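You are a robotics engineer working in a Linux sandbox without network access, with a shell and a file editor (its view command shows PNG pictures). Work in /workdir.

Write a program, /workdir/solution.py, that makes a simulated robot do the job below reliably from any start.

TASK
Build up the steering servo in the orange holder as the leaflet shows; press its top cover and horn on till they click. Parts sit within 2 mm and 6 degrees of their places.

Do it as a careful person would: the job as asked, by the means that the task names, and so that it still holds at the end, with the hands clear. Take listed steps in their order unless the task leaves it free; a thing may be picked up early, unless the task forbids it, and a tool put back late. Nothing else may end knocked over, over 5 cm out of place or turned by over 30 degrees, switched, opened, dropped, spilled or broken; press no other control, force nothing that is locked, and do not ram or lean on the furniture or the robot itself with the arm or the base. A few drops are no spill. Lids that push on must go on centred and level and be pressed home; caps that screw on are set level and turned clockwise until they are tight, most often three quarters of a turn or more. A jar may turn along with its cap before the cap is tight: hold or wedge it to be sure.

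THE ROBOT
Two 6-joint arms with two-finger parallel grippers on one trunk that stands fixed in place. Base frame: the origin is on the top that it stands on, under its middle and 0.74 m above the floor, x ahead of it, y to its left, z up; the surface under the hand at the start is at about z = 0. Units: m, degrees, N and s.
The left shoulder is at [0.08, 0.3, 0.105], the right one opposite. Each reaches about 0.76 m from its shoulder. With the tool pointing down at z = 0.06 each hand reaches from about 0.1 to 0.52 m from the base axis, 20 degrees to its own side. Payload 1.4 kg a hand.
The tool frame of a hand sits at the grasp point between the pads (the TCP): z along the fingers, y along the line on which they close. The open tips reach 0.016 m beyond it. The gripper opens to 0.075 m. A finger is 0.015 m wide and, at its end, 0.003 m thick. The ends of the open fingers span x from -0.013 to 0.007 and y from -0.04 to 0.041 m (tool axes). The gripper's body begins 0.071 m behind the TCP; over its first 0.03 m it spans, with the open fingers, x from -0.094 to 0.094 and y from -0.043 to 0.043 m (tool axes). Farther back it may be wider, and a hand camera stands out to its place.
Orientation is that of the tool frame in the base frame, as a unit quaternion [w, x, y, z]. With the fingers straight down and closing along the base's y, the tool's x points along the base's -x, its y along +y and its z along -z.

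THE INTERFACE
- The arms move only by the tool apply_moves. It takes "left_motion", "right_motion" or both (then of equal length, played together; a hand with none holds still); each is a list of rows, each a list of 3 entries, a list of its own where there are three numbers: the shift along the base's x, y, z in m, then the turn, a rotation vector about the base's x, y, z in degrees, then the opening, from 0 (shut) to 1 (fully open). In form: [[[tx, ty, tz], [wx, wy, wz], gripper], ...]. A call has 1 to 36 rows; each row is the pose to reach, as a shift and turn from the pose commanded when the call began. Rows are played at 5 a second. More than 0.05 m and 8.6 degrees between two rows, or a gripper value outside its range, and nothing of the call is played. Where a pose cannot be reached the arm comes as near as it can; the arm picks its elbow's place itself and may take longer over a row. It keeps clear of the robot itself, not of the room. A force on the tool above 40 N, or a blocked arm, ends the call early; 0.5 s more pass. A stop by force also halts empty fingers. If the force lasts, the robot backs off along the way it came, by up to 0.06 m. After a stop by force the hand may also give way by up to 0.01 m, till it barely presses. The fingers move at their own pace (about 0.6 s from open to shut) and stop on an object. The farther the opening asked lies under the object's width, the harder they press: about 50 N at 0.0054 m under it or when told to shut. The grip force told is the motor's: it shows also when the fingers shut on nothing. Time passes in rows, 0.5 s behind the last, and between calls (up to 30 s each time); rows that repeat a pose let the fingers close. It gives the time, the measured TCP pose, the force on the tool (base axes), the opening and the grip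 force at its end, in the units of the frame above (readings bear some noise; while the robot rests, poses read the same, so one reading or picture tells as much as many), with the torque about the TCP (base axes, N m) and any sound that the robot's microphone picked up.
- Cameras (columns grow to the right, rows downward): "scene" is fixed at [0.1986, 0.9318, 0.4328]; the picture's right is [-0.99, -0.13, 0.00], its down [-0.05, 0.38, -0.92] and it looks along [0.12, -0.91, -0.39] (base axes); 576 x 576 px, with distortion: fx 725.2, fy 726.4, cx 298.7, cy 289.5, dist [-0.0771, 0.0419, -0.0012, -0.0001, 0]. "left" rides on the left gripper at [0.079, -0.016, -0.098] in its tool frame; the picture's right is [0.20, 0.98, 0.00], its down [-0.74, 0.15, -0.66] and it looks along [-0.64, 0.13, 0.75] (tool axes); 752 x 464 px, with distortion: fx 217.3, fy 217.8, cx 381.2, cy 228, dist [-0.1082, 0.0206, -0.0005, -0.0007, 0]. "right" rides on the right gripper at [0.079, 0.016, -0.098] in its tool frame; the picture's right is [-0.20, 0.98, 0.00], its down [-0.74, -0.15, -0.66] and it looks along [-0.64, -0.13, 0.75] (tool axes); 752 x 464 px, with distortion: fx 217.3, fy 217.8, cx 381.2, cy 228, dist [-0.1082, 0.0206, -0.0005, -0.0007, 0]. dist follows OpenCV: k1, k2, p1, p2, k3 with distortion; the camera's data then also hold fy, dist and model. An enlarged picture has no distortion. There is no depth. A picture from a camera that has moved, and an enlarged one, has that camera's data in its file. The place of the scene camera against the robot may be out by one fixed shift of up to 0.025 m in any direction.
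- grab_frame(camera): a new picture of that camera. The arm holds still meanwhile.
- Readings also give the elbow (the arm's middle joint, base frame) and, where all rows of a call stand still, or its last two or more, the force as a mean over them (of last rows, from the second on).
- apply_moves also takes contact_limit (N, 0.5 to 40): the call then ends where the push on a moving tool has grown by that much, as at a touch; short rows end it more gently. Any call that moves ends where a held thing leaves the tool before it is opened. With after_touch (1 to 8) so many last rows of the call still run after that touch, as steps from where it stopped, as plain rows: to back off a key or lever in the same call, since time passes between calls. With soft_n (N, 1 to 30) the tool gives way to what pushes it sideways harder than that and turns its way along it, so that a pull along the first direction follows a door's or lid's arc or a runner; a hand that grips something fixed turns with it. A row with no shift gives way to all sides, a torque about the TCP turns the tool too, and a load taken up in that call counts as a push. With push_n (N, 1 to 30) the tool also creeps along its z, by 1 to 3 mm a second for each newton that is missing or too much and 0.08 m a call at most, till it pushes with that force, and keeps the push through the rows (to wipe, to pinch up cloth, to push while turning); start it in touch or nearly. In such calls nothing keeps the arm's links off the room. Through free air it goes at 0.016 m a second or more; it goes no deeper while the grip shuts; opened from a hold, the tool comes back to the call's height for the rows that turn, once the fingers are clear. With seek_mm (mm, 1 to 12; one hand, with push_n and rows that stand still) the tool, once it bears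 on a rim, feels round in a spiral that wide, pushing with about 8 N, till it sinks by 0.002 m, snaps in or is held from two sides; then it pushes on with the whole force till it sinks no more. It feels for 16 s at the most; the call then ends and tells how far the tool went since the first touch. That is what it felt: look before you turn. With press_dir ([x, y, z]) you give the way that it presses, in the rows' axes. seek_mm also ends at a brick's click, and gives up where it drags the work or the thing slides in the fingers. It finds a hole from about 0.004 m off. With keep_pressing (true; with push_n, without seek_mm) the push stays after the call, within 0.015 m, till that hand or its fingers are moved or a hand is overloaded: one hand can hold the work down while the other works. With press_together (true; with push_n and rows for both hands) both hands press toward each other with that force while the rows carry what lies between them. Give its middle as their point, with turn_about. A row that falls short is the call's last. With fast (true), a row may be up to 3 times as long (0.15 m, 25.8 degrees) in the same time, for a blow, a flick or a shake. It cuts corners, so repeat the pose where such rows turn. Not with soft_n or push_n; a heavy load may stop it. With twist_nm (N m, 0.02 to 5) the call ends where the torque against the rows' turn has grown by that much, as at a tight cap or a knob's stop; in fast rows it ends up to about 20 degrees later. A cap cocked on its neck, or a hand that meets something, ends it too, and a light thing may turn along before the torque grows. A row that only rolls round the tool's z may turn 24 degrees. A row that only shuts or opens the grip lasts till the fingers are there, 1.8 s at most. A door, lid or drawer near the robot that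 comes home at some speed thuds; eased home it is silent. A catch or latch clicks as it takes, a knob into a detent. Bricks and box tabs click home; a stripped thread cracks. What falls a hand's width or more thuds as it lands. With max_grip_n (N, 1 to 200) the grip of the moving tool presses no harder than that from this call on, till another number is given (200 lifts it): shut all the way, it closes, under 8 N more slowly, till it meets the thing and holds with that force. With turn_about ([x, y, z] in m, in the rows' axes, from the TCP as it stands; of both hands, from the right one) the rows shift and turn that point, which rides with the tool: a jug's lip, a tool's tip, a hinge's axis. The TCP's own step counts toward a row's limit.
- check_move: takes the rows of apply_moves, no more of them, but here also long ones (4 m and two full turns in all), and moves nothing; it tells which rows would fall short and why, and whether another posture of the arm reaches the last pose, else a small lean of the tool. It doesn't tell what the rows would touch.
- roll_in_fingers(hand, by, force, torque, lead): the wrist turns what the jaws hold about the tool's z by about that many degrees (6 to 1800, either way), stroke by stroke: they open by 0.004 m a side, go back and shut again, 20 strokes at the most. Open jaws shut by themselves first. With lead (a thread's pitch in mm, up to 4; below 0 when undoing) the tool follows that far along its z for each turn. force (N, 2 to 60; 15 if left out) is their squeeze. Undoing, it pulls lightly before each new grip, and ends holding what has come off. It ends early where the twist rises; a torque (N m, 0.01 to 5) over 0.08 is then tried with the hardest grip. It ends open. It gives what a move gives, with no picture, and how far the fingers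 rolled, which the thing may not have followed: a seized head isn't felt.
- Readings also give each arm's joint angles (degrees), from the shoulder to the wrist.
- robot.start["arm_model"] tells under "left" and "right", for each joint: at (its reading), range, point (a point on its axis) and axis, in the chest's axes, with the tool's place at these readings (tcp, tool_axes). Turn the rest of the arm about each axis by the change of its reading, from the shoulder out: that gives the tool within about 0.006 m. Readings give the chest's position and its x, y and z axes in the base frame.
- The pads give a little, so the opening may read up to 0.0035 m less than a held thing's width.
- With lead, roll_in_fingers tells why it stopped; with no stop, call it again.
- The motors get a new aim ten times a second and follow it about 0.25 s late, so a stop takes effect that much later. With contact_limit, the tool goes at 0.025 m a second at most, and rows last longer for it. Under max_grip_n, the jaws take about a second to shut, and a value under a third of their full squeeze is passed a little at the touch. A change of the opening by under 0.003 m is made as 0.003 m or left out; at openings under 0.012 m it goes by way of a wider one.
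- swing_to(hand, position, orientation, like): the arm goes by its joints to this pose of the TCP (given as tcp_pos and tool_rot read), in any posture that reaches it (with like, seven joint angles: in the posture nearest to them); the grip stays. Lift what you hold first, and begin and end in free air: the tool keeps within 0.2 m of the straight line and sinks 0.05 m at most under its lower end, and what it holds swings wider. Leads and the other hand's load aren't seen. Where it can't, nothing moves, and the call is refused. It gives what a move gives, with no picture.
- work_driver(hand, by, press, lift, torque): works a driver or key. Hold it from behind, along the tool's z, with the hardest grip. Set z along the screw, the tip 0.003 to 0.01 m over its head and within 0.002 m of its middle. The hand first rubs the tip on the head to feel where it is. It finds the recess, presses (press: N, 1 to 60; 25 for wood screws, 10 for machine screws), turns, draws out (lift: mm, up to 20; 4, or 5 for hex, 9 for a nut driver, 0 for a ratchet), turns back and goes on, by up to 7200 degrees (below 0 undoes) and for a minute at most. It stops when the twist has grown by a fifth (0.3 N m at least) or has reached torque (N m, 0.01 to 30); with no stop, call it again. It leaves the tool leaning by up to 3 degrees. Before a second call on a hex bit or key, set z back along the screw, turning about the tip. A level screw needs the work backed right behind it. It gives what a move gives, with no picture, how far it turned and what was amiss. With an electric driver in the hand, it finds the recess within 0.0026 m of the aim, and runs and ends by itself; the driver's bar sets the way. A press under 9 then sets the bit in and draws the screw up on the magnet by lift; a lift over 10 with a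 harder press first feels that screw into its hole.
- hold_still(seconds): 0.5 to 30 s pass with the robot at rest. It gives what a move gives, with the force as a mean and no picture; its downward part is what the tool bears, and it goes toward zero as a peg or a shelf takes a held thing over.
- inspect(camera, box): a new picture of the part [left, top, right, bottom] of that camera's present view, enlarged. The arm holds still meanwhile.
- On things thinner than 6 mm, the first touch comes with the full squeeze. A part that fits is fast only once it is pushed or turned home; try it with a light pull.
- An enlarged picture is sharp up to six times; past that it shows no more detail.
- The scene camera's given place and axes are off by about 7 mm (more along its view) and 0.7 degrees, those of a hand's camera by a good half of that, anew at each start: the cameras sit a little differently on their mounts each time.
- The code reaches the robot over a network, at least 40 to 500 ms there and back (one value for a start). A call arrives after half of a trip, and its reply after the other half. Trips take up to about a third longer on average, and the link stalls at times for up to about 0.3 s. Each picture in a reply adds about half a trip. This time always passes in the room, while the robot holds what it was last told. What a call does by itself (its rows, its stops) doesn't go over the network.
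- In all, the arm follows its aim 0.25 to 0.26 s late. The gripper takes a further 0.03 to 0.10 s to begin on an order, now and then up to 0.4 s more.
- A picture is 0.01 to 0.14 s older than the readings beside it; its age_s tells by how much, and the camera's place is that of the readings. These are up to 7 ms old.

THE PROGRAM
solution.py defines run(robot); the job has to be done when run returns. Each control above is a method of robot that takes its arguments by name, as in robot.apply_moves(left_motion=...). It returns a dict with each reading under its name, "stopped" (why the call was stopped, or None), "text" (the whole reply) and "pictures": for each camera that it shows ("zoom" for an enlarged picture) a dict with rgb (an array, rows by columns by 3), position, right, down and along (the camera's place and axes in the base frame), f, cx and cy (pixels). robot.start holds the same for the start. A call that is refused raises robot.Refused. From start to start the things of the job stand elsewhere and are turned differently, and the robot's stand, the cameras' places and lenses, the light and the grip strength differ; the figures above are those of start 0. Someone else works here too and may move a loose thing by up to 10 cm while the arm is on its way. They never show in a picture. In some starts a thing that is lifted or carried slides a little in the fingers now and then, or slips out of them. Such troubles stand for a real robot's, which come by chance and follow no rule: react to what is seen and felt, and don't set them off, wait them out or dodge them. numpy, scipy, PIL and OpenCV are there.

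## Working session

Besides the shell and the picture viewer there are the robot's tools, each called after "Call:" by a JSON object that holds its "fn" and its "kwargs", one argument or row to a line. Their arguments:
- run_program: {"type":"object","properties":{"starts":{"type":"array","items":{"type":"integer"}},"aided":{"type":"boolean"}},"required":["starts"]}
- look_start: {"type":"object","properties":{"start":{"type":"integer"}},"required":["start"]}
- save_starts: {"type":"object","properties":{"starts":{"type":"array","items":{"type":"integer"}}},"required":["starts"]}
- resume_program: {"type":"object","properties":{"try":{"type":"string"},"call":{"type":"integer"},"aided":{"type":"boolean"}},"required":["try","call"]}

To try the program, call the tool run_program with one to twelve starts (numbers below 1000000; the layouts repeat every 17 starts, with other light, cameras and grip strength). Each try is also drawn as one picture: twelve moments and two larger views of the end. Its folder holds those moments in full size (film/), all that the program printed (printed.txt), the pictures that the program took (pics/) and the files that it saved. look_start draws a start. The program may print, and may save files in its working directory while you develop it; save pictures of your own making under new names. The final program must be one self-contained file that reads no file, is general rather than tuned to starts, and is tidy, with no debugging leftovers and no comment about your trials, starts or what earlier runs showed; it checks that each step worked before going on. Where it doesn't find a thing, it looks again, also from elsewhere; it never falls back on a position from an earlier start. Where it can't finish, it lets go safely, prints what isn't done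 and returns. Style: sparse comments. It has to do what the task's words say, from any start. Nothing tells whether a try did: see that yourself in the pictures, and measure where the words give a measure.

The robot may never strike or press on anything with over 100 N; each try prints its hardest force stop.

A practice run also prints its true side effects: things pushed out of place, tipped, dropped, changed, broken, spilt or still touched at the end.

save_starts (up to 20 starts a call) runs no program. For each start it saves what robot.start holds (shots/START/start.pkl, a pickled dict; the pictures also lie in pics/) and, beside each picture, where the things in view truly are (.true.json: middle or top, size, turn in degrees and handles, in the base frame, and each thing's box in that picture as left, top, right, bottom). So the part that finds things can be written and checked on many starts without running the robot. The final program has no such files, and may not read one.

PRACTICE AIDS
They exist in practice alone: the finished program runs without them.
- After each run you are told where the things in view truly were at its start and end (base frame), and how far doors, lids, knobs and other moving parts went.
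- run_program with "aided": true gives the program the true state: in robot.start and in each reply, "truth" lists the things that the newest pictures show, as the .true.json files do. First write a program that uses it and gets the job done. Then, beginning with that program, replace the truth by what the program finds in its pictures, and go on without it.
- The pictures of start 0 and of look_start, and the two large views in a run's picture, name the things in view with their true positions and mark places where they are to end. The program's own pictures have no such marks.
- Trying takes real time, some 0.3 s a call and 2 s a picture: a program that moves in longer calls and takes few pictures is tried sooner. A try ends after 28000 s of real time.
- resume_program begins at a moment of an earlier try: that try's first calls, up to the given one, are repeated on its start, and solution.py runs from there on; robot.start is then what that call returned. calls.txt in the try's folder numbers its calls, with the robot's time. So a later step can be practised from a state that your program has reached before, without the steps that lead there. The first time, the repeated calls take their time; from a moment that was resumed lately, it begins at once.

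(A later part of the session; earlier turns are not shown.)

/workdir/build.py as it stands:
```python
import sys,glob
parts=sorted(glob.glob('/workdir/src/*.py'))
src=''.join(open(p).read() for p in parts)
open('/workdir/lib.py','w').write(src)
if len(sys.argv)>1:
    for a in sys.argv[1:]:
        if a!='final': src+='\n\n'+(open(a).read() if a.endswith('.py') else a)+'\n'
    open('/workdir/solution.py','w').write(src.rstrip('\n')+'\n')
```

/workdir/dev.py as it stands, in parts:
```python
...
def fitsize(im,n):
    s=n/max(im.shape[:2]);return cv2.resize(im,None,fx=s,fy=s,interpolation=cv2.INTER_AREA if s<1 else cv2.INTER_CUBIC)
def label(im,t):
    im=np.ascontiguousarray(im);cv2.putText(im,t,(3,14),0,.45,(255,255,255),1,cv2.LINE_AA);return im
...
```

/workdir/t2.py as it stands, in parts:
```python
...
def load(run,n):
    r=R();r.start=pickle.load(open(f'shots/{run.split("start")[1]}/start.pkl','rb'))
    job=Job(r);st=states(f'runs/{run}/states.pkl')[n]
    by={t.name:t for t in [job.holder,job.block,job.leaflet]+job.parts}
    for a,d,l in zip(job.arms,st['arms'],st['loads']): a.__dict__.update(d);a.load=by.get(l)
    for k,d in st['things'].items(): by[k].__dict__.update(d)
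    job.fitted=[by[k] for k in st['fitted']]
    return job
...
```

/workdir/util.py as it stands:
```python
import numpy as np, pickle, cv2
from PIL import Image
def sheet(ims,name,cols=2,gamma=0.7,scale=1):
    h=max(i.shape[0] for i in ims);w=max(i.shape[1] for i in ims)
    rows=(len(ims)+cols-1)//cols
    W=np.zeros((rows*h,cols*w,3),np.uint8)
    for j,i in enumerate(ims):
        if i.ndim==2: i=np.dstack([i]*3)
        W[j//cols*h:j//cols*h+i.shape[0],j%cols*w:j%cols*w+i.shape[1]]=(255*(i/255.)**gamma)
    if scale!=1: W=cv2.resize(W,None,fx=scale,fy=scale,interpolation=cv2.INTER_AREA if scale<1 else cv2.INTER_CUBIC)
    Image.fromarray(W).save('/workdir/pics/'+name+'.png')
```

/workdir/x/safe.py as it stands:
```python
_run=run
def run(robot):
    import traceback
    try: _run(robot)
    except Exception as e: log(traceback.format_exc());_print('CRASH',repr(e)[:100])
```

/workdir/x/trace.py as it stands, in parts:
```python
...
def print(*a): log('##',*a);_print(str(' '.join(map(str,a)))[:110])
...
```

Call:
{"fn": "run_program", "kwargs": {
  "starts": [72,73,74,75,76,77,79,82,84,87]
}}

```text
start 72: the program ran to its end; ended at 488 s after 347 calls; force stops 0; side effects: none; picture: runs/043_start72/film.png
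truly, at the start (base frame, m): servo case middle [0.207, 0.192, 0.03], turned 15.0 degrees; servo gear middle [0.458, 0.299, 0.024], turned -144.0 degrees; servo gear middle [0.542, 0.36, 0.025], turned -144.0 degrees; servo gear middle [0.573, 0.318, 0.025], turned -144.0 degrees; output gear middle [0.5, 0.33, 0.034], turned -144.0 degrees; ball bearing middle [0.531, 0.288, 0.023], turned -144.0 degrees; dust seal middle [0.489, 0.257, 0.022], turned -144.0 degrees; servo top cover middle [0.172, -0.079, 0.015], turned 51.0 degrees; servo horn middle [0.298, 0.036, 0.006], turned 21.0 degrees; peg block middle [0.515, 0.309, 0.013], turned -144.0 degrees; notebook middle [0.226, -0.403, 0.007], turned -143.0 degrees; leaflet middle [0.543, 0.045, 0.133], turned -126.0 degrees
truly, at the end (base frame, m): servo case middle [0.354, 0.134, 0.036], turned -135.0 degrees; servo gear middle [0.354, 0.134, 0.048], turned -53.0 degrees; servo gear middle [0.343, 0.123, 0.053], turned 52.0 degrees; servo gear middle [0.354, 0.135, 0.058], turned -101.0 degrees; output gear middle [0.342, 0.123, 0.071], turned 146.0 degrees; ball bearing middle [0.342, 0.123, 0.067], turned -97.0 degrees; dust seal middle [0.342, 0.122, 0.075], turned 172.0 degrees; servo top cover middle [0.354, 0.134, 0.059], turned -135.0 degrees; servo horn middle [0.342, 0.123, 0.082], turned 136.0 degrees; notebook middle [0.226, -0.403, 0.007], turned -143.0 degrees; peg block middle [0.515, 0.309, 0.013], turned -144.0 degrees; leaflet middle [0.543, 0.045, 0.133], turned -126.0 degrees
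the brass gear slipped out of the fingers
The servo is built.

start 73: the program ran to its end; ended at 484 s after 382 calls; force stops 0; side effects: none; picture: runs/043_start73/film.png
truly, at the start (base frame, m): servo case middle [0.271, 0.162, 0.03], turned -113.0 degrees; servo gear middle [0.487, 0.25, 0.024], turned -132.0 degrees; servo gear middle [0.557, 0.327, 0.025], turned -132.0 degrees; servo gear middle [0.595, 0.292, 0.025], turned -132.0 degrees; output gear middle [0.522, 0.289, 0.034], turned -132.0 degrees; ball bearing middle [0.56, 0.254, 0.023], turned -132.0 degrees; dust seal middle [0.525, 0.215, 0.022], turned -132.0 degrees; servo top cover middle [0.171, -0.094, 0.015], turned 84.0 degrees; servo horn middle [0.275, 0.046, 0.006], turned 101.0 degrees; notebook middle [0.262, -0.368, 0.007], turned -143.0 degrees; peg block middle [0.541, 0.271, 0.013], turned -132.0 degrees; leaflet middle [0.465, -0.055, 0.133], turned -132.0 degrees
truly, at the end (base frame, m): servo case middle [0.39, 0.17, 0.036], turned -135.0 degrees; servo gear middle [0.39, 0.17, 0.048], turned 146.0 degrees; servo gear middle [0.378, 0.158, 0.053], turned 105.0 degrees; servo gear middle [0.39, 0.17, 0.058], turned 110.0 degrees; output gear middle [0.379, 0.158, 0.071], turned -10.0 degrees; ball bearing middle [0.379, 0.158, 0.067], turned -81.0 degrees; dust seal middle [0.378, 0.158, 0.075], turned 2.0 degrees; servo top cover middle [0.39, 0.17, 0.059], turned -136.0 degrees; servo horn middle [0.379, 0.158, 0.082], turned -45.0 degrees; notebook middle [0.262, -0.368, 0.007], turned -143.0 degrees; peg block middle [0.541, 0.271, 0.013], turned -132.0 degrees; leaflet middle [0.465, -0.055, 0.133], turned -132.0 degrees
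The servo is built.

start 74: the program ran to its end; ended at 475 s after 410 calls; force stops 0; side effects: none; picture: runs/043_start74/film.png
truly, at the start (base frame, m): servo case middle [0.129, -0.008, 0.03], turned -47.0 degrees; servo gear middle [0.523, 0.288, 0.024], turned -99.0 degrees; servo gear middle [0.539, 0.391, 0.025], turned -99.0 degrees; servo gear middle [0.591, 0.383, 0.025], turned -99.0 degrees; output gear middle [0.531, 0.34, 0.034], turned -99.0 degrees; ball bearing middle [0.583, 0.332, 0.023], turned -99.0 degrees; dust seal middle [0.575, 0.28, 0.022], turned -99.0 degrees; servo top cover middle [0.418, 0.073, 0.015], turned 28.0 degrees; servo horn middle [0.273, -0.001, 0.006], turned 103.0 degrees; notebook middle [0.262, -0.368, 0.007], turned -143.0 degrees; leaflet middle [0.501, -0.047, 0.133], turned -134.0 degrees
truly, at the end (base frame, m): servo case middle [0.388, 0.17, 0.036], turned -135.0 degrees; servo gear middle [0.389, 0.17, 0.048], turned -142.0 degrees; servo gear middle [0.377, 0.158, 0.053], turned -101.0 degrees; servo gear middle [0.389, 0.17, 0.058], turned -62.0 degrees; output gear middle [0.377, 0.158, 0.071], turned 17.0 degrees; ball bearing middle [0.377, 0.158, 0.067], turned -58.0 degrees; dust seal middle [0.377, 0.158, 0.075], turned -83.0 degrees; servo top cover middle [0.388, 0.17, 0.059], turned -135.0 degrees; servo horn middle [0.377, 0.158, 0.082], turned -1.0 degrees; notebook middle [0.262, -0.368, 0.007], turned -143.0 degrees; peg block middle [0.557, 0.336, 0.013], turned -99.0 degrees; leaflet middle [0.501, -0.047, 0.133], turned -134.0 degrees
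The servo is built.

start 75: the program ran to its end; ended at 460 s after 356 calls; force stops 0; side effects: none; picture: runs/043_start75/film.png
truly, at the start (base frame, m): servo case middle [0.125, 0.073, 0.03], turned -23.0 degrees; servo gear middle [0.417, 0.356, 0.024], turned -155.0 degrees; servo gear middle [0.511, 0.4, 0.025], turned -155.0 degrees; servo gear middle [0.534, 0.353, 0.025], turned -155.0 degrees; output gear middle [0.464, 0.378, 0.034], turned -155.0 degrees; ball bearing middle [0.486, 0.331, 0.023], turned -155.0 degrees; dust seal middle [0.439, 0.309, 0.022], turned -155.0 degrees; servo top cover middle [0.285, 0.264, 0.015], turned 10.0 degrees; servo horn middle [0.283, 0.143, 0.006], turned -164.0 degrees; peg block middle [0.475, 0.355, 0.013], turned -155.0 degrees; notebook middle [0.226, -0.403, 0.007], turned -143.0 degrees; leaflet middle [0.5, 0.014, 0.133], turned -117.0 degrees
truly, at the end (base frame, m): servo case middle [0.354, 0.134, 0.036], turned -135.0 degrees; servo gear middle [0.343, 0.123, 0.053], turned 60.0 degrees; servo gear middle [0.354, 0.135, 0.058], turned 52.0 degrees; ball bearing middle [0.343, 0.123, 0.067], turned 131.0 degrees; dust seal middle [0.342, 0.123, 0.075], turned 45.0 degrees; servo top cover middle [0.354, 0.134, 0.059], turned -135.0 degrees; servo horn middle [0.342, 0.123, 0.082], turned 136.0 degrees; notebook middle [0.226, -0.403, 0.007], turned -143.0 degrees; peg block middle [0.475, 0.355, 0.013], turned -155.0 degrees; leaflet middle [0.5, 0.014, 0.133], turned -117.0 degrees
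The servo is built.

start 76: the program ran to its end; ended at 491 s after 407 calls; force stops 0; side effects: none; picture: runs/043_start76/film.png
truly, at the start (base frame, m): servo case middle [0.208, -0.164, 0.03], turned -57.0 degrees; servo gear middle [0.29, 0.295, 0.024], turned -116.0 degrees; servo gear middle [0.335, 0.389, 0.025], turned -116.0 degrees; servo gear middle [0.382, 0.366, 0.025], turned -116.0 degrees; output gear middle [0.312, 0.342, 0.034], turned -116.0 degrees; ball bearing middle [0.359, 0.319, 0.023], turned -116.0 degrees; dust seal middle [0.336, 0.272, 0.022], turned -116.0 degrees; servo top cover middle [0.199, 0.052, 0.015], turned -50.0 degrees; servo horn middle [0.122, -0.047, 0.006], turned -65.0 degrees; peg block middle [0.336, 0.33, 0.013], turned -116.0 degrees; leaflet middle [0.548, 0.182, 0.133], turned -95.0 degrees; notebook middle [0.595, -0.325, 0.007], turned -98.0 degrees; parts bin middle [0.605, 0.615, 0.063], turned -86.0 degrees
truly, at the end (base frame, m): servo case middle [0.305, 0.145, 0.036], turned -90.0 degrees; output gear middle [0.305, 0.129, 0.071], turned 129.0 degrees; dust seal middle [0.305, 0.129, 0.075], turned 161.0 degrees; servo top cover middle [0.305, 0.145, 0.059], turned -90.0 degrees; servo horn middle [0.305, 0.129, 0.082], turned 44.0 degrees; peg block middle [0.336, 0.33, 0.013], turned -116.0 degrees; leaflet middle [0.548, 0.182, 0.133], turned -95.0 degrees; notebook middle [0.595, -0.325, 0.007], turned -98.0 degrees
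the horn is not where it was
The servo is built.

start 77: the program ran to its end; ended at 520 s after 367 calls; force stops 0; side effects: none; picture: runs/043_start77/film.png
truly, at the start (base frame, m): servo case middle [0.201, 0.176, 0.03], turned -179.0 degrees; servo gear middle [0.502, 0.33, 0.024], turned -154.0 degrees; servo gear middle [0.596, 0.375, 0.025], turned -154.0 degrees; servo gear middle [0.618, 0.328, 0.025], turned -154.0 degrees; output gear middle [0.549, 0.352, 0.034], turned -154.0 degrees; ball bearing middle [0.571, 0.305, 0.023], turned -154.0 degrees; dust seal middle [0.525, 0.283, 0.022], turned -154.0 degrees; servo top cover middle [0.254, -0.1, 0.015], turned 72.0 degrees; servo horn middle [0.35, 0.073, 0.006], turned 66.0 degrees; notebook middle [0.262, -0.368, 0.007], turned -143.0 degrees; leaflet middle [0.635, 0.088, 0.133], turned -132.0 degrees
truly, at the end (base frame, m): servo case middle [0.39, 0.17, 0.036], turned -135.0 degrees; servo gear middle [0.39, 0.171, 0.048], turned 143.0 degrees; servo gear middle [0.379, 0.158, 0.053], turned -122.0 degrees; servo gear middle [0.391, 0.17, 0.058], turned -112.0 degrees; output gear middle [0.378, 0.158, 0.071], turned 79.0 degrees; ball bearing middle [0.378, 0.158, 0.067], turned -112.0 degrees; dust seal middle [0.378, 0.158, 0.075], turned -32.0 degrees; servo top cover middle [0.39, 0.17, 0.059], turned -135.0 degrees; servo horn middle [0.378, 0.158, 0.082], turned 44.0 degrees; notebook middle [0.262, -0.368, 0.007], turned -143.0 degrees; peg block middle [0.56, 0.329, 0.013], turned -154.0 degrees
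The servo is built.

start 79: the program ran to its end; ended at 615 s after 458 calls; force stops 0; side effects: none; picture: runs/043_start79/film.png
truly, at the start (base frame, m): servo case middle [0.194, 0.109, 0.03], turned -138.0 degrees; servo gear middle [0.393, 0.262, 0.024], turned -170.0 degrees; servo gear middle [0.495, 0.281, 0.025], turned -170.0 degrees; servo gear middle [0.504, 0.229, 0.025], turned -170.0 degrees; output gear middle [0.444, 0.271, 0.034], turned -170.0 degrees; ball bearing middle [0.453, 0.22, 0.023], turned -170.0 degrees; dust seal middle [0.402, 0.211, 0.022], turned -170.0 degrees; servo top cover middle [0.226, 0.024, 0.015], turned 118.0 degrees; servo horn middle [0.093, 0.0, 0.006], turned -55.0 degrees; peg block middle [0.448, 0.246, 0.013], turned -170.0 degrees; notebook middle [0.191, -0.438, 0.007], turned -143.0 degrees; leaflet middle [0.516, -0.032, 0.133], turned -134.0 degrees
truly, at the end (base frame, m): servo case middle [0.318, 0.099, 0.036], turned -135.0 degrees; output gear middle [0.306, 0.087, 0.071], turned 14.0 degrees; dust seal middle [0.307, 0.088, 0.075], turned 27.0 degrees; servo top cover middle [0.318, 0.099, 0.059], turned -136.0 degrees; servo horn middle [0.306, 0.087, 0.082], turned 0.0 degrees; notebook middle [0.191, -0.438, 0.007], turned -143.0 degrees; peg block middle [0.448, 0.246, 0.013], turned -170.0 degrees; leaflet middle [0.516, -0.032, 0.133], turned -134.0 degrees
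the left arm cannot get there
The servo is built.

start 82: the program ran to its end; ended at 504 s after 375 calls; force stops 0; side effects: none; picture: runs/043_start82/film.png
truly, at the start (base frame, m): servo case middle [0.16, 0.072, 0.03], turned -50.0 degrees; servo gear middle [0.288, 0.232, 0.024], turned -109.0 degrees; servo gear middle [0.322, 0.331, 0.025], turned -109.0 degrees; servo gear middle [0.372, 0.314, 0.025], turned -109.0 degrees; output gear middle [0.305, 0.281, 0.034], turned -109.0 degrees; ball bearing middle [0.355, 0.264, 0.023], turned -109.0 degrees; dust seal middle [0.338, 0.215, 0.022], turned -109.0 degrees; servo top cover middle [0.115, -0.106, 0.015], turned -124.0 degrees; servo horn middle [0.084, -0.009, 0.006], turned 39.0 degrees; peg block middle [0.33, 0.273, 0.013], turned -109.0 degrees; leaflet middle [0.527, -0.02, 0.133], turned -149.0 degrees; notebook middle [0.191, -0.438, 0.007], turned -143.0 degrees
truly, at the end (base frame, m): servo case middle [0.318, 0.099, 0.036], turned -135.0 degrees; output gear middle [0.307, 0.087, 0.071], turned 122.0 degrees; dust seal middle [0.307, 0.087, 0.075], turned 90.0 degrees; servo top cover middle [0.318, 0.099, 0.059], turned -135.0 degrees; servo horn middle [0.307, 0.087, 0.082], turned 135.0 degrees; notebook middle [0.191, -0.438, 0.007], turned -143.0 degrees; peg block middle [0.33, 0.273, 0.013], turned -109.0 degrees
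The servo is built.

start 84: the program ran to its end; ended at 434 s after 352 calls; force stops 0; side effects: none; picture: runs/043_start84/film.png
truly, at the start (base frame, m): servo case middle [0.203, 0.141, 0.03], turned 75.0 degrees; servo gear middle [0.331, 0.178, 0.024], turned -127.0 degrees; servo gear middle [0.394, 0.261, 0.025], turned -127.0 degrees; servo gear middle [0.435, 0.229, 0.025], turned -127.0 degrees; output gear middle [0.362, 0.219, 0.034], turned -127.0 degrees; ball bearing middle [0.404, 0.188, 0.023], turned -127.0 degrees; dust seal middle [0.372, 0.147, 0.022], turned -127.0 degrees; servo top cover middle [0.153, -0.072, 0.015], turned -144.0 degrees; servo horn middle [0.274, -0.25, 0.006], turned 157.0 degrees; peg block middle [0.383, 0.204, 0.013], turned -127.0 degrees; leaflet middle [0.472, -0.025, 0.133], turned -143.0 degrees; notebook middle [0.12, -0.509, 0.007], turned -143.0 degrees; parts bin middle [0.792, 0.148, 0.063], turned -131.0 degrees
truly, at the end (base frame, m): servo case middle [0.247, 0.028, 0.036], turned -135.0 degrees; servo gear middle [0.248, 0.029, 0.048], turned 123.0 degrees; servo gear middle [0.236, 0.017, 0.053], turned 119.0 degrees; output gear middle [0.236, 0.017, 0.071], turned 112.0 degrees; servo top cover middle [0.247, 0.028, 0.059], turned -136.0 degrees; servo horn middle [0.236, 0.017, 0.082], turned 0.0 degrees; peg block middle [0.383, 0.204, 0.013], turned -128.0 degrees; notebook middle [0.12, -0.509, 0.007], turned -143.0 degrees; leaflet middle [0.472, -0.025, 0.133], turned -143.0 degrees
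The servo is built.

start 87: the program ran to its end; ended at 696 s after 560 calls; force stops 0; side effects: none; picture: runs/043_start87/film.png
truly, at the start (base frame, m): servo case middle [0.416, -0.355, 0.03], turned -92.0 degrees; servo gear middle [0.13, -0.004, 0.024], turned -125.0 degrees; servo gear middle [0.19, 0.081, 0.025], turned -125.0 degrees; servo gear middle [0.233, 0.051, 0.025], turned -125.0 degrees; output gear middle [0.16, 0.039, 0.034], turned -125.0 degrees; ball bearing middle [0.202, 0.008, 0.023], turned -125.0 degrees; dust seal middle [0.172, -0.034, 0.022], turned -125.0 degrees; servo top cover middle [0.26, -0.313, 0.015], turned 149.0 degrees; servo horn middle [0.331, -0.232, 0.006], turned -75.0 degrees; parts bin middle [0.605, 0.315, 0.063], turned -86.0 degrees; leaflet middle [0.579, -0.127, 0.133], turned -81.0 degrees; peg block middle [0.181, 0.024, 0.013], turned -125.0 degrees; thumb nut middle [0.32, 0.665, 0.006], turned -90.0 degrees; notebook middle [0.595, -0.625, 0.007], turned -98.0 degrees; thumb nut middle [0.27, 0.665, 0.006], turned -90.0 degrees; white body shell middle [0.605, 0.671, 0.043], turned 90.0 degrees
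truly, at the end (base frame, m): servo case middle [0.305, -0.155, 0.036], turned -90.0 degrees; servo gear middle [0.305, -0.154, 0.048], turned 109.0 degrees; servo gear middle [0.305, -0.171, 0.053], turned -111.0 degrees; servo gear middle [0.305, -0.154, 0.058], turned 93.0 degrees; output gear middle [0.305, -0.171, 0.071], turned 23.0 degrees; ball bearing middle [0.305, -0.171, 0.067], turned 76.0 degrees; dust seal middle [0.305, -0.171, 0.075], turned 80.0 degrees; servo top cover middle [0.305, -0.155, 0.059], turned -90.0 degrees; servo horn middle [0.305, -0.171, 0.082], turned -45.0 degrees; peg block middle [0.181, 0.024, 0.013], turned -125.0 degrees; leaflet middle [0.579, -0.127, 0.133], turned -81.0 degrees; parts bin middle [0.605, 0.315, 0.063], turned -86.0 degrees
the brass gear slipped out of the fingers
The servo is built.
```

```bash
cd /workdir && cat > chk.py <<'EOF'
from dev import *
import sys
ims=[]
for d in ['043_start75','043_start76','043_start79','043_start82','043_start84','042_start61','042_start66','042_start68','042_start70']:
    f=sorted(glob.glob(f'runs/{d}/film/*.png'))[-1]
    ims.append(label(fitsize(np.array(Image.open(f).convert('RGB')),500),d))
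sheet(ims,'a',3,1)
EOF
python3 chk.py; ls runs/043_start84/pics | tail -60 | tr '\n' ' '; echo; grep -v -E "s (apply_moves|inspect|grab_frame)$" runs/043_start79/calls.txt | head; grep -v -E "s (apply_moves|inspect|grab_frame)$" runs/043_start76/calls.txt | head
```

```text
313_zoom.json 313_zoom.png 319_zoom.json 319_zoom.png 320_zoom.json 320_zoom.png 321_zoom.json 321_zoom.png 323_zoom.json 323_zoom.png 325_zoom.json 325_zoom.png 327_zoom.json 327_zoom.png 330_zoom.json 330_zoom.png 332_zoom.json 332_zoom.png 334_zoom.json 334_zoom.png 336_zoom.json 336_zoom.png 337_zoom.json 337_zoom.png 341_zoom.json 341_zoom.png 342_zoom.json 342_zoom.png 347_zoom.json 347_zoom.png 348_right.json 348_right.png 349_zoom.json 349_zoom.png 351_zoom.json 351_zoom.png 353_zoom.json 353_zoom.png 355_zoom.json 355_zoom.png 357_zoom.json 357_zoom.png 365_zoom.json 365_zoom.png 366_zoom.json 366_zoom.png 367_zoom.json 367_zoom.png 369_zoom.json 369_zoom.png 371_zoom.json 371_zoom.png 373_zoom.json 373_zoom.png 375_zoom.json 375_zoom.png 377_zoom.json 377_zoom.png 378_zoom.json 378_zoom.png 
```

View /workdir/pics/a.png

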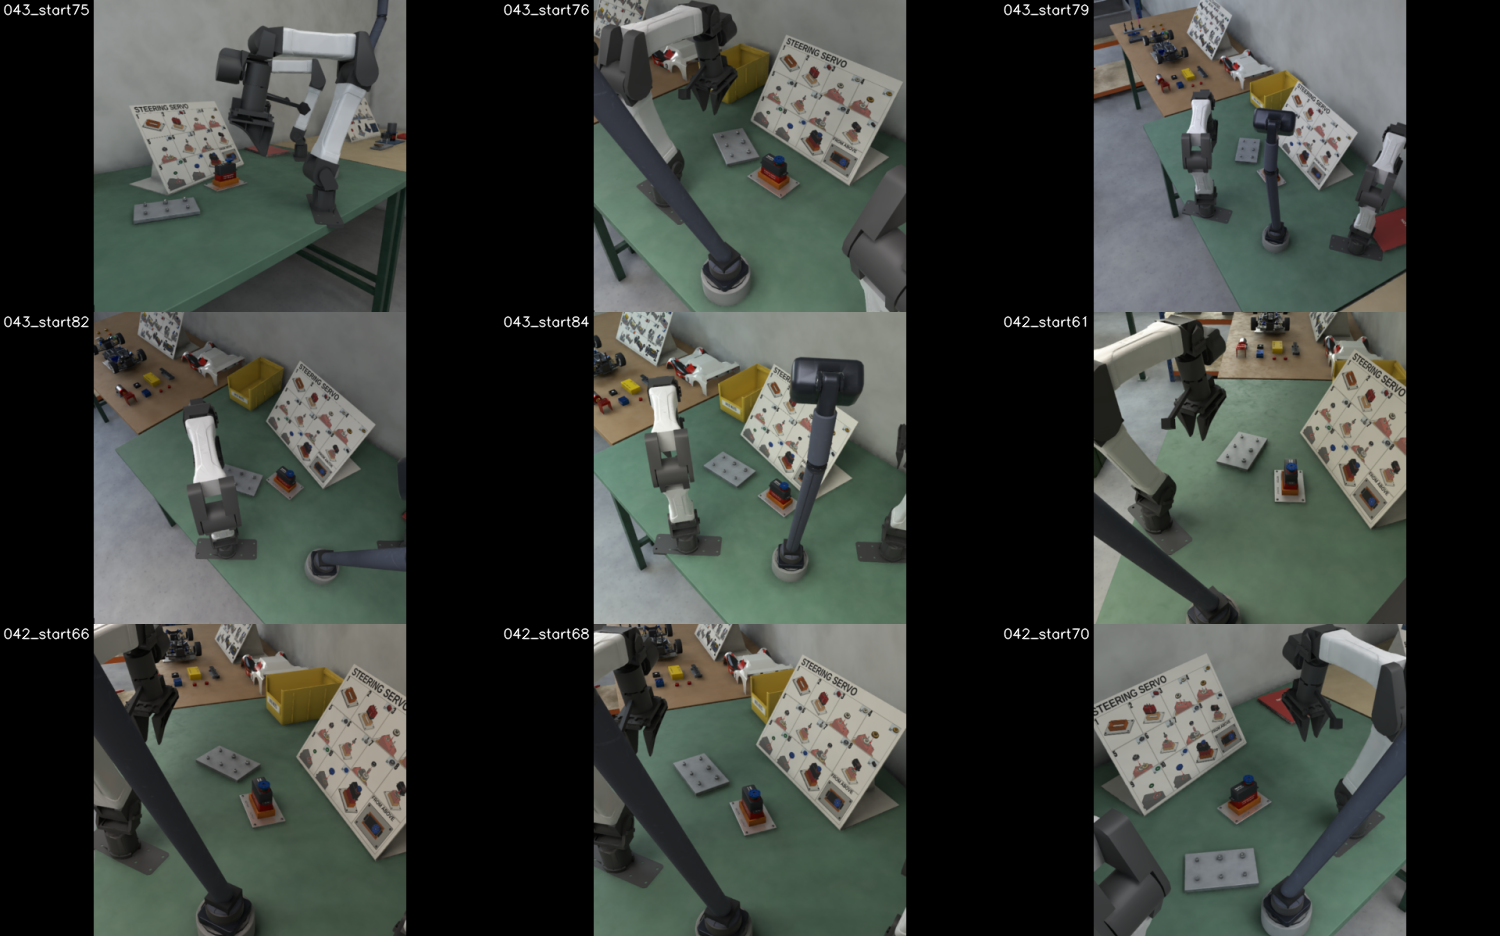

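```bash
cd /workdir && cat > chk.py <<'EOF'
from dev import *
ims=[]
for d in ['043_start75','043_start76','043_start79','043_start82','043_start84','042_start61','042_start66','042_start68','042_start70']:
    fs=sorted(glob.glob(f'runs/{d}/pics/*_zoom.png'));st=[]
    for f in fs:
        im=cv2.imread(f);h,s,v=cv2.split(cv2.cvtColor(cv2.resize(im,None,fx=.25,fy=.25),cv2.COLOR_BGR2HSV))
        red=(((h<6)|(h>172))&(s>130)&(v>40)).mean();green=((h>55)&(h<85)&(s>120)&(v>40)).mean();brass=((h>17)&(h<30)&(s>130)&(v>50)).mean()
        st.append((red,green,brass,json.load(open(f[:-4]+'.json'))['f']))
    st=np.array(st)
    a=[i for i in range(len(fs)) if st[i,0]>.05 and st[i,3]>1150 and i<.72*len(fs)]
    b=[i for i in range(len(fs)) if st[i,0]>.02 and st[i,1]>.004 and st[i,3]>1150 and .72*len(fs)<i<.93*len(fs)]
    for i in (a[-1:]+b[-1:]):
        im=np.array(Image.open(fs[i]).convert('RGB'));im=(255*(im/255.)**.7).astype(np.uint8)
        ims.append(label(fitsize(im,380),d[4:]+' '+fs[i][-12:-9]))
sheet(ims,'a',4,1)
EOF
python3 chk.py
```

```text
(no output)
```

View /workdir/pics/a.png

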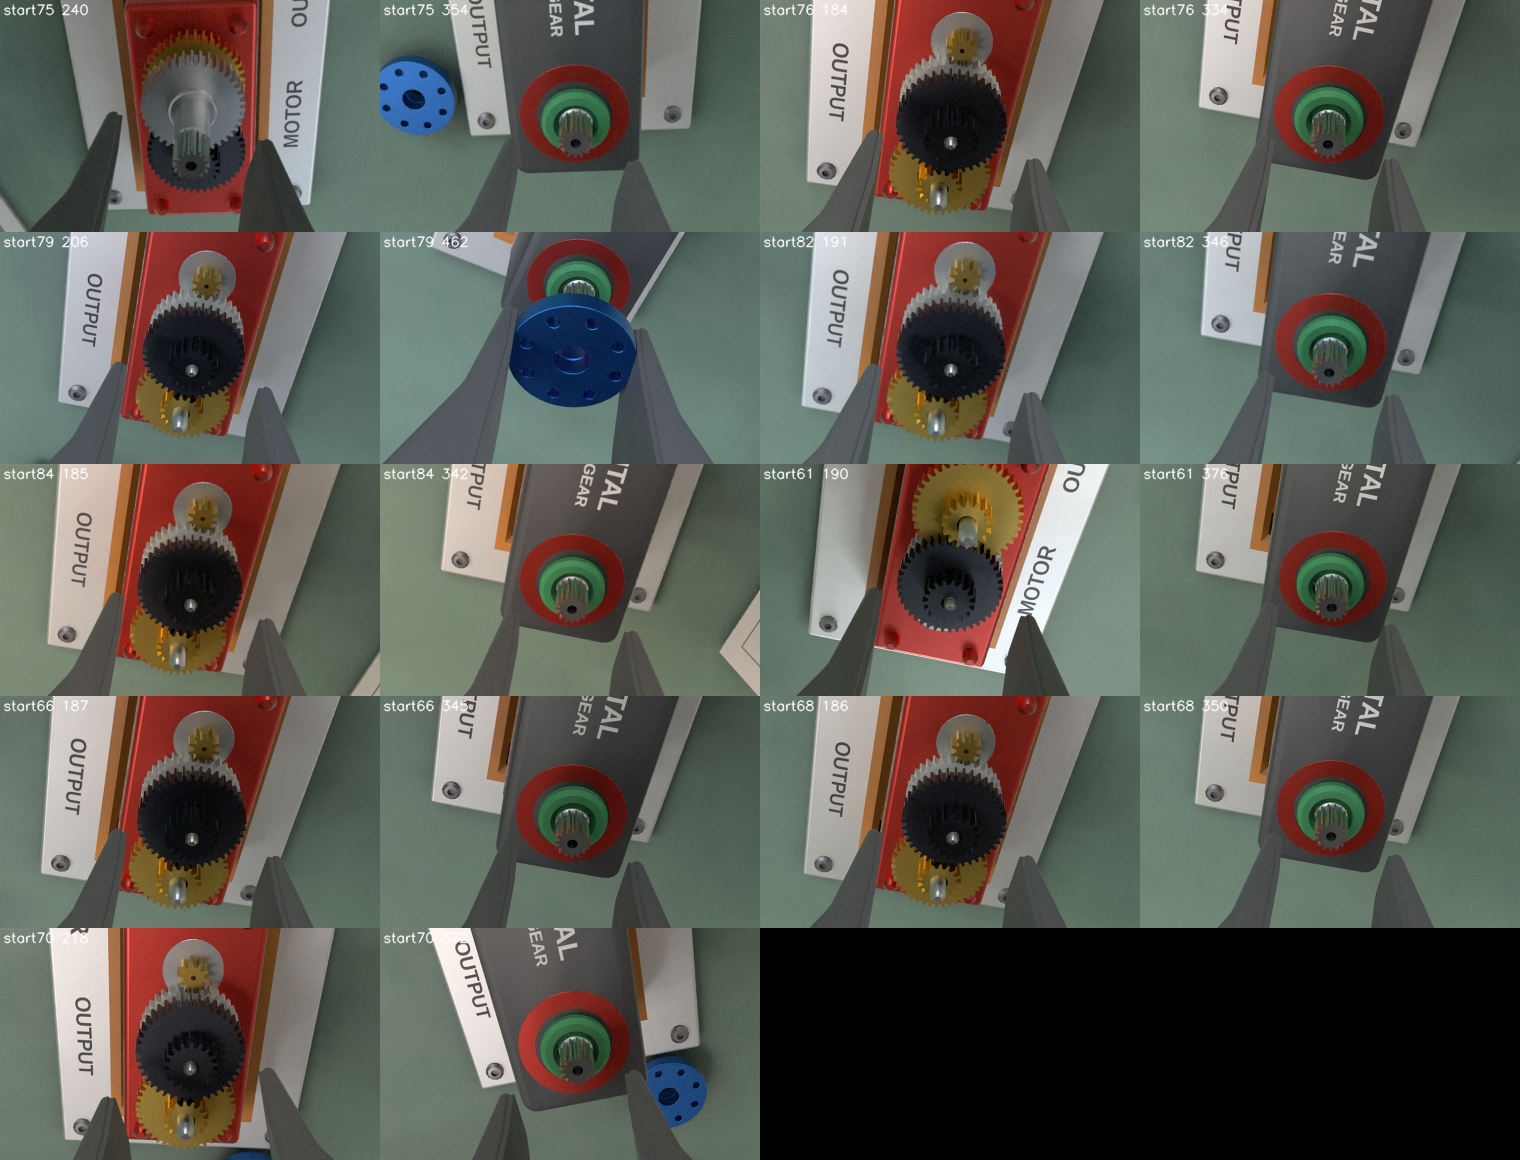

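```bash
cd /workdir && cat > chk.py <<'EOF'
from dev import *
ims=[]
for d in ['043_start76','043_start79','043_start82','043_start84','042_start61','042_start68','042_start70']:
    fs=sorted(glob.glob(f'runs/{d}/pics/*_zoom.png'));st=[]
    for f in fs:
        im=cv2.imread(f);h,s,v=cv2.split(cv2.cvtColor(cv2.resize(im,None,fx=.25,fy=.25),cv2.COLOR_BGR2HSV))
        j=json.load(open(f[:-4]+'.json'))
        st.append(((((h<6)|(h>172))&(s>130)&(v>40)).mean(),((h>17)&(h<30)&(s>130)&(v>50)).mean(),j['f'],*j['position']))
    st=np.array(st)
    a=[i for i in range(len(fs)-1) if st[i,0]>.02 and st[i,2]>1150 and norm(st[i+1,3:]-st[i,3:])>.04 and int(fs[i][-12:-9])<300]
    im=np.array(Image.open(fs[a[-1]]).convert('RGB'));ims.append(label(fitsize((255*(im/255.)**.7).astype(np.uint8),380),d[4:]+' '+fs[a[-1]][-12:-9]))
ims.append(ims[-1]*0)
for d in ['043_start76','043_start79']:
    fs=[f for f in sorted(glob.glob(f'runs/{d}/pics/*.png')) if 'zoom' not in f and 'scene' not in f]
    print(d,[f.split('/')[-1][:-4] for f in fs])
    for f in fs[1+len(fs)//4::max(1,len(fs)//5)][:3]+fs[-1:]:
        im=np.array(Image.open(f).convert('RGB'));ims.append(label(fitsize((255*(im/255.)**.7).astype(np.uint8),380),d[4:]+' '+f.split('/')[-1][:-4]))
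sheet(ims,'a',4,1)
EOF
python3 chk.py
```

```text
043_start76 ['000_left', '000_right', '006_left', '010_left', '013_left', '015_left', '018_left', '021_left', '024_left', '031_left', '348_right', '351_right', '379_left', '392_left']
043_start79 ['000_left', '000_right', '006_left', '010_left', '013_left', '015_left', '018_left', '021_left', '025_left', '031_left', '386_right', '414_left']
```

View /workdir/pics/a.png

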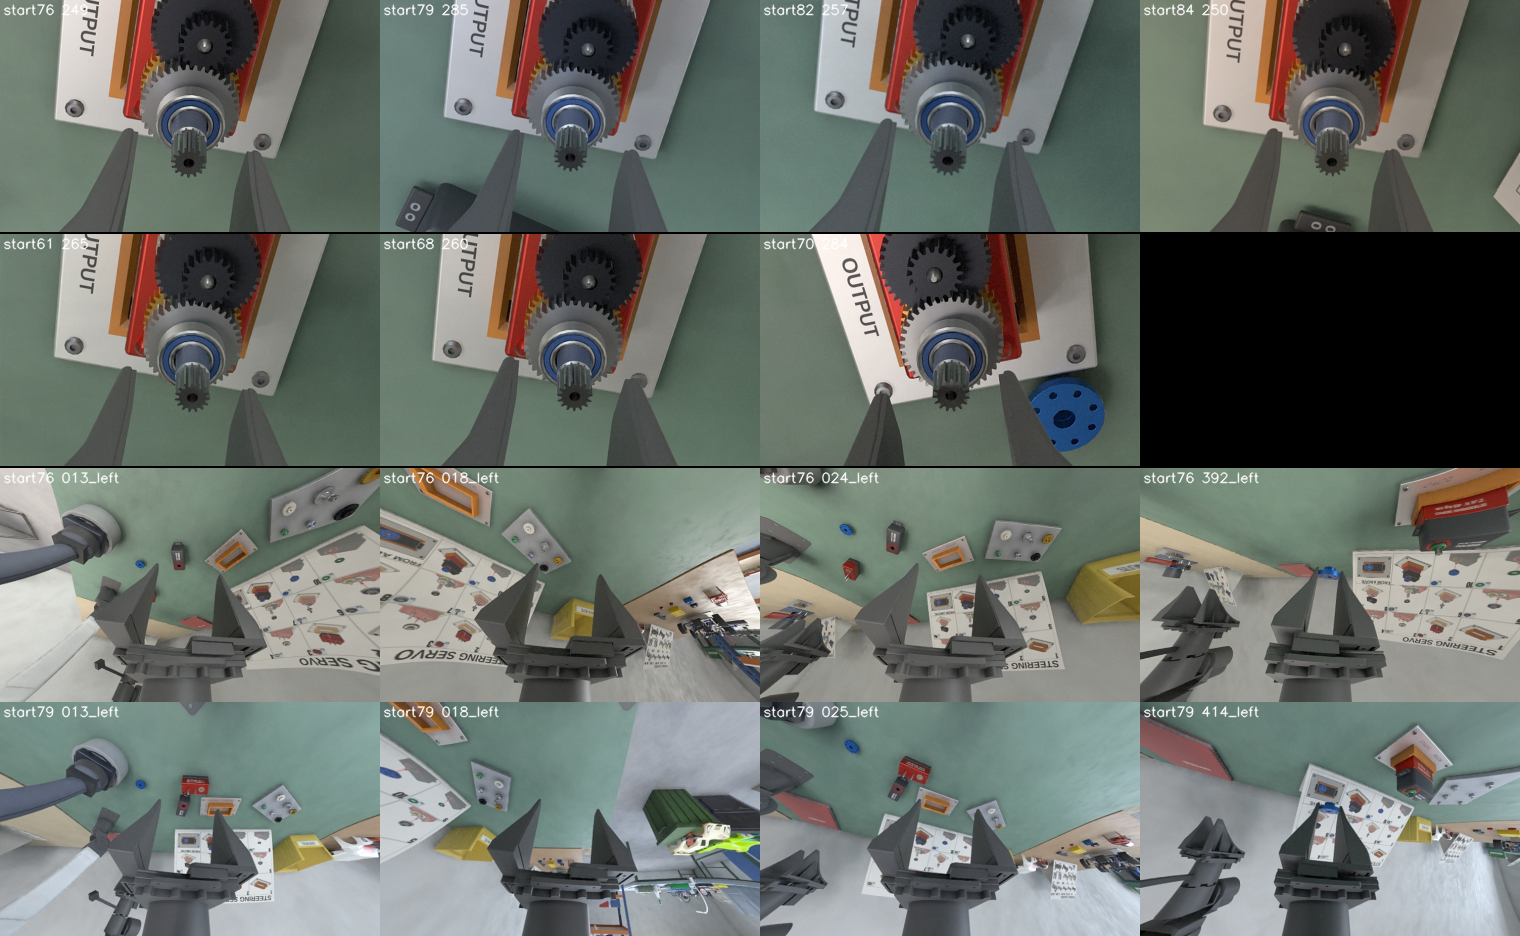

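```bash
cd /workdir && python3 build.py x/trace.py x/safe.py
```

```text
(no output)
```

Call:
{"fn": "run_program", "kwargs": {
  "starts": [76,79]
}}

```text
start 76: the program ran to its end; ended at 412 s after 358 calls; force stops 0; side effects: none; picture: runs/044_start76/film.png
truly, at the start (base frame, m): servo case middle [0.208, -0.164, 0.03], turned -57.0 degrees; servo gear middle [0.29, 0.295, 0.024], turned -116.0 degrees; servo gear middle [0.335, 0.389, 0.025], turned -116.0 degrees; servo gear middle [0.382, 0.366, 0.025], turned -116.0 degrees; output gear middle [0.312, 0.342, 0.034], turned -116.0 degrees; ball bearing middle [0.359, 0.319, 0.023], turned -116.0 degrees; dust seal middle [0.336, 0.272, 0.022], turned -116.0 degrees; servo top cover middle [0.199, 0.052, 0.015], turned -50.0 degrees; servo horn middle [0.122, -0.047, 0.006], turned -65.0 degrees; peg block middle [0.336, 0.33, 0.013], turned -116.0 degrees; leaflet middle [0.548, 0.182, 0.133], turned -95.0 degrees; notebook middle [0.595, -0.325, 0.007], turned -98.0 degrees; parts bin middle [0.605, 0.615, 0.063], turned -86.0 degrees
truly, at the end (base frame, m): servo case middle [0.305, 0.145, 0.036], turned -90.0 degrees; servo gear middle [0.305, 0.146, 0.048], turned 156.0 degrees; servo gear middle [0.305, 0.129, 0.053], turned 105.0 degrees; output gear middle [0.305, 0.129, 0.071], turned 131.0 degrees; ball bearing middle [0.305, 0.129, 0.067], turned 151.0 degrees; dust seal middle [0.305, 0.129, 0.075], turned 162.0 degrees; servo top cover middle [0.305, 0.145, 0.059], turned -90.0 degrees; servo horn middle [0.305, 0.129, 0.082], turned -91.0 degrees; peg block middle [0.336, 0.33, 0.013], turned -116.0 degrees; leaflet middle [0.548, 0.182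, 0.133], turned -95.0 degrees; notebook middle [0.595, -0.325, 0.007], turned -98.0 degrees
The servo is built.

start 79: the program ran to its end; ended at 574 s after 435 calls; force stops 0; side effects: none; picture: runs/044_start79/film.png
truly, at the start (base frame, m): servo case middle [0.194, 0.109, 0.03], turned -138.0 degrees; servo gear middle [0.393, 0.262, 0.024], turned -170.0 degrees; servo gear middle [0.495, 0.281, 0.025], turned -170.0 degrees; servo gear middle [0.504, 0.229, 0.025], turned -170.0 degrees; output gear middle [0.444, 0.271, 0.034], turned -170.0 degrees; ball bearing middle [0.453, 0.22, 0.023], turned -170.0 degrees; dust seal middle [0.402, 0.211, 0.022], turned -170.0 degrees; servo top cover middle [0.226, 0.024, 0.015], turned 118.0 degrees; servo horn middle [0.093, 0.0, 0.006], turned -55.0 degrees; peg block middle [0.448, 0.246, 0.013], turned -170.0 degrees; notebook middle [0.191, -0.438, 0.007], turned -143.0 degrees; leaflet middle [0.516, -0.032, 0.133], turned -134.0 degrees
truly, at the end (base frame, m): servo case middle [0.318, 0.099, 0.036], turned -135.0 degrees; output gear middle [0.306, 0.088, 0.071], turned 58.0 degrees; dust seal middle [0.306, 0.088, 0.075], turned 24.0 degrees; servo top cover middle [0.318, 0.099, 0.059], turned -136.0 degrees; servo horn middle [0.306, 0.088, 0.082], turned 0.0 degrees; notebook middle [0.191, -0.438, 0.007], turned -143.0 degrees; peg block middle [0.448, 0.246, 0.013], turned -170.0 degrees; leaflet middle [0.516, -0.032, 0.133], turned -134.0 degrees
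the case is not where it was
the left arm cannot get there
The servo is built.
```

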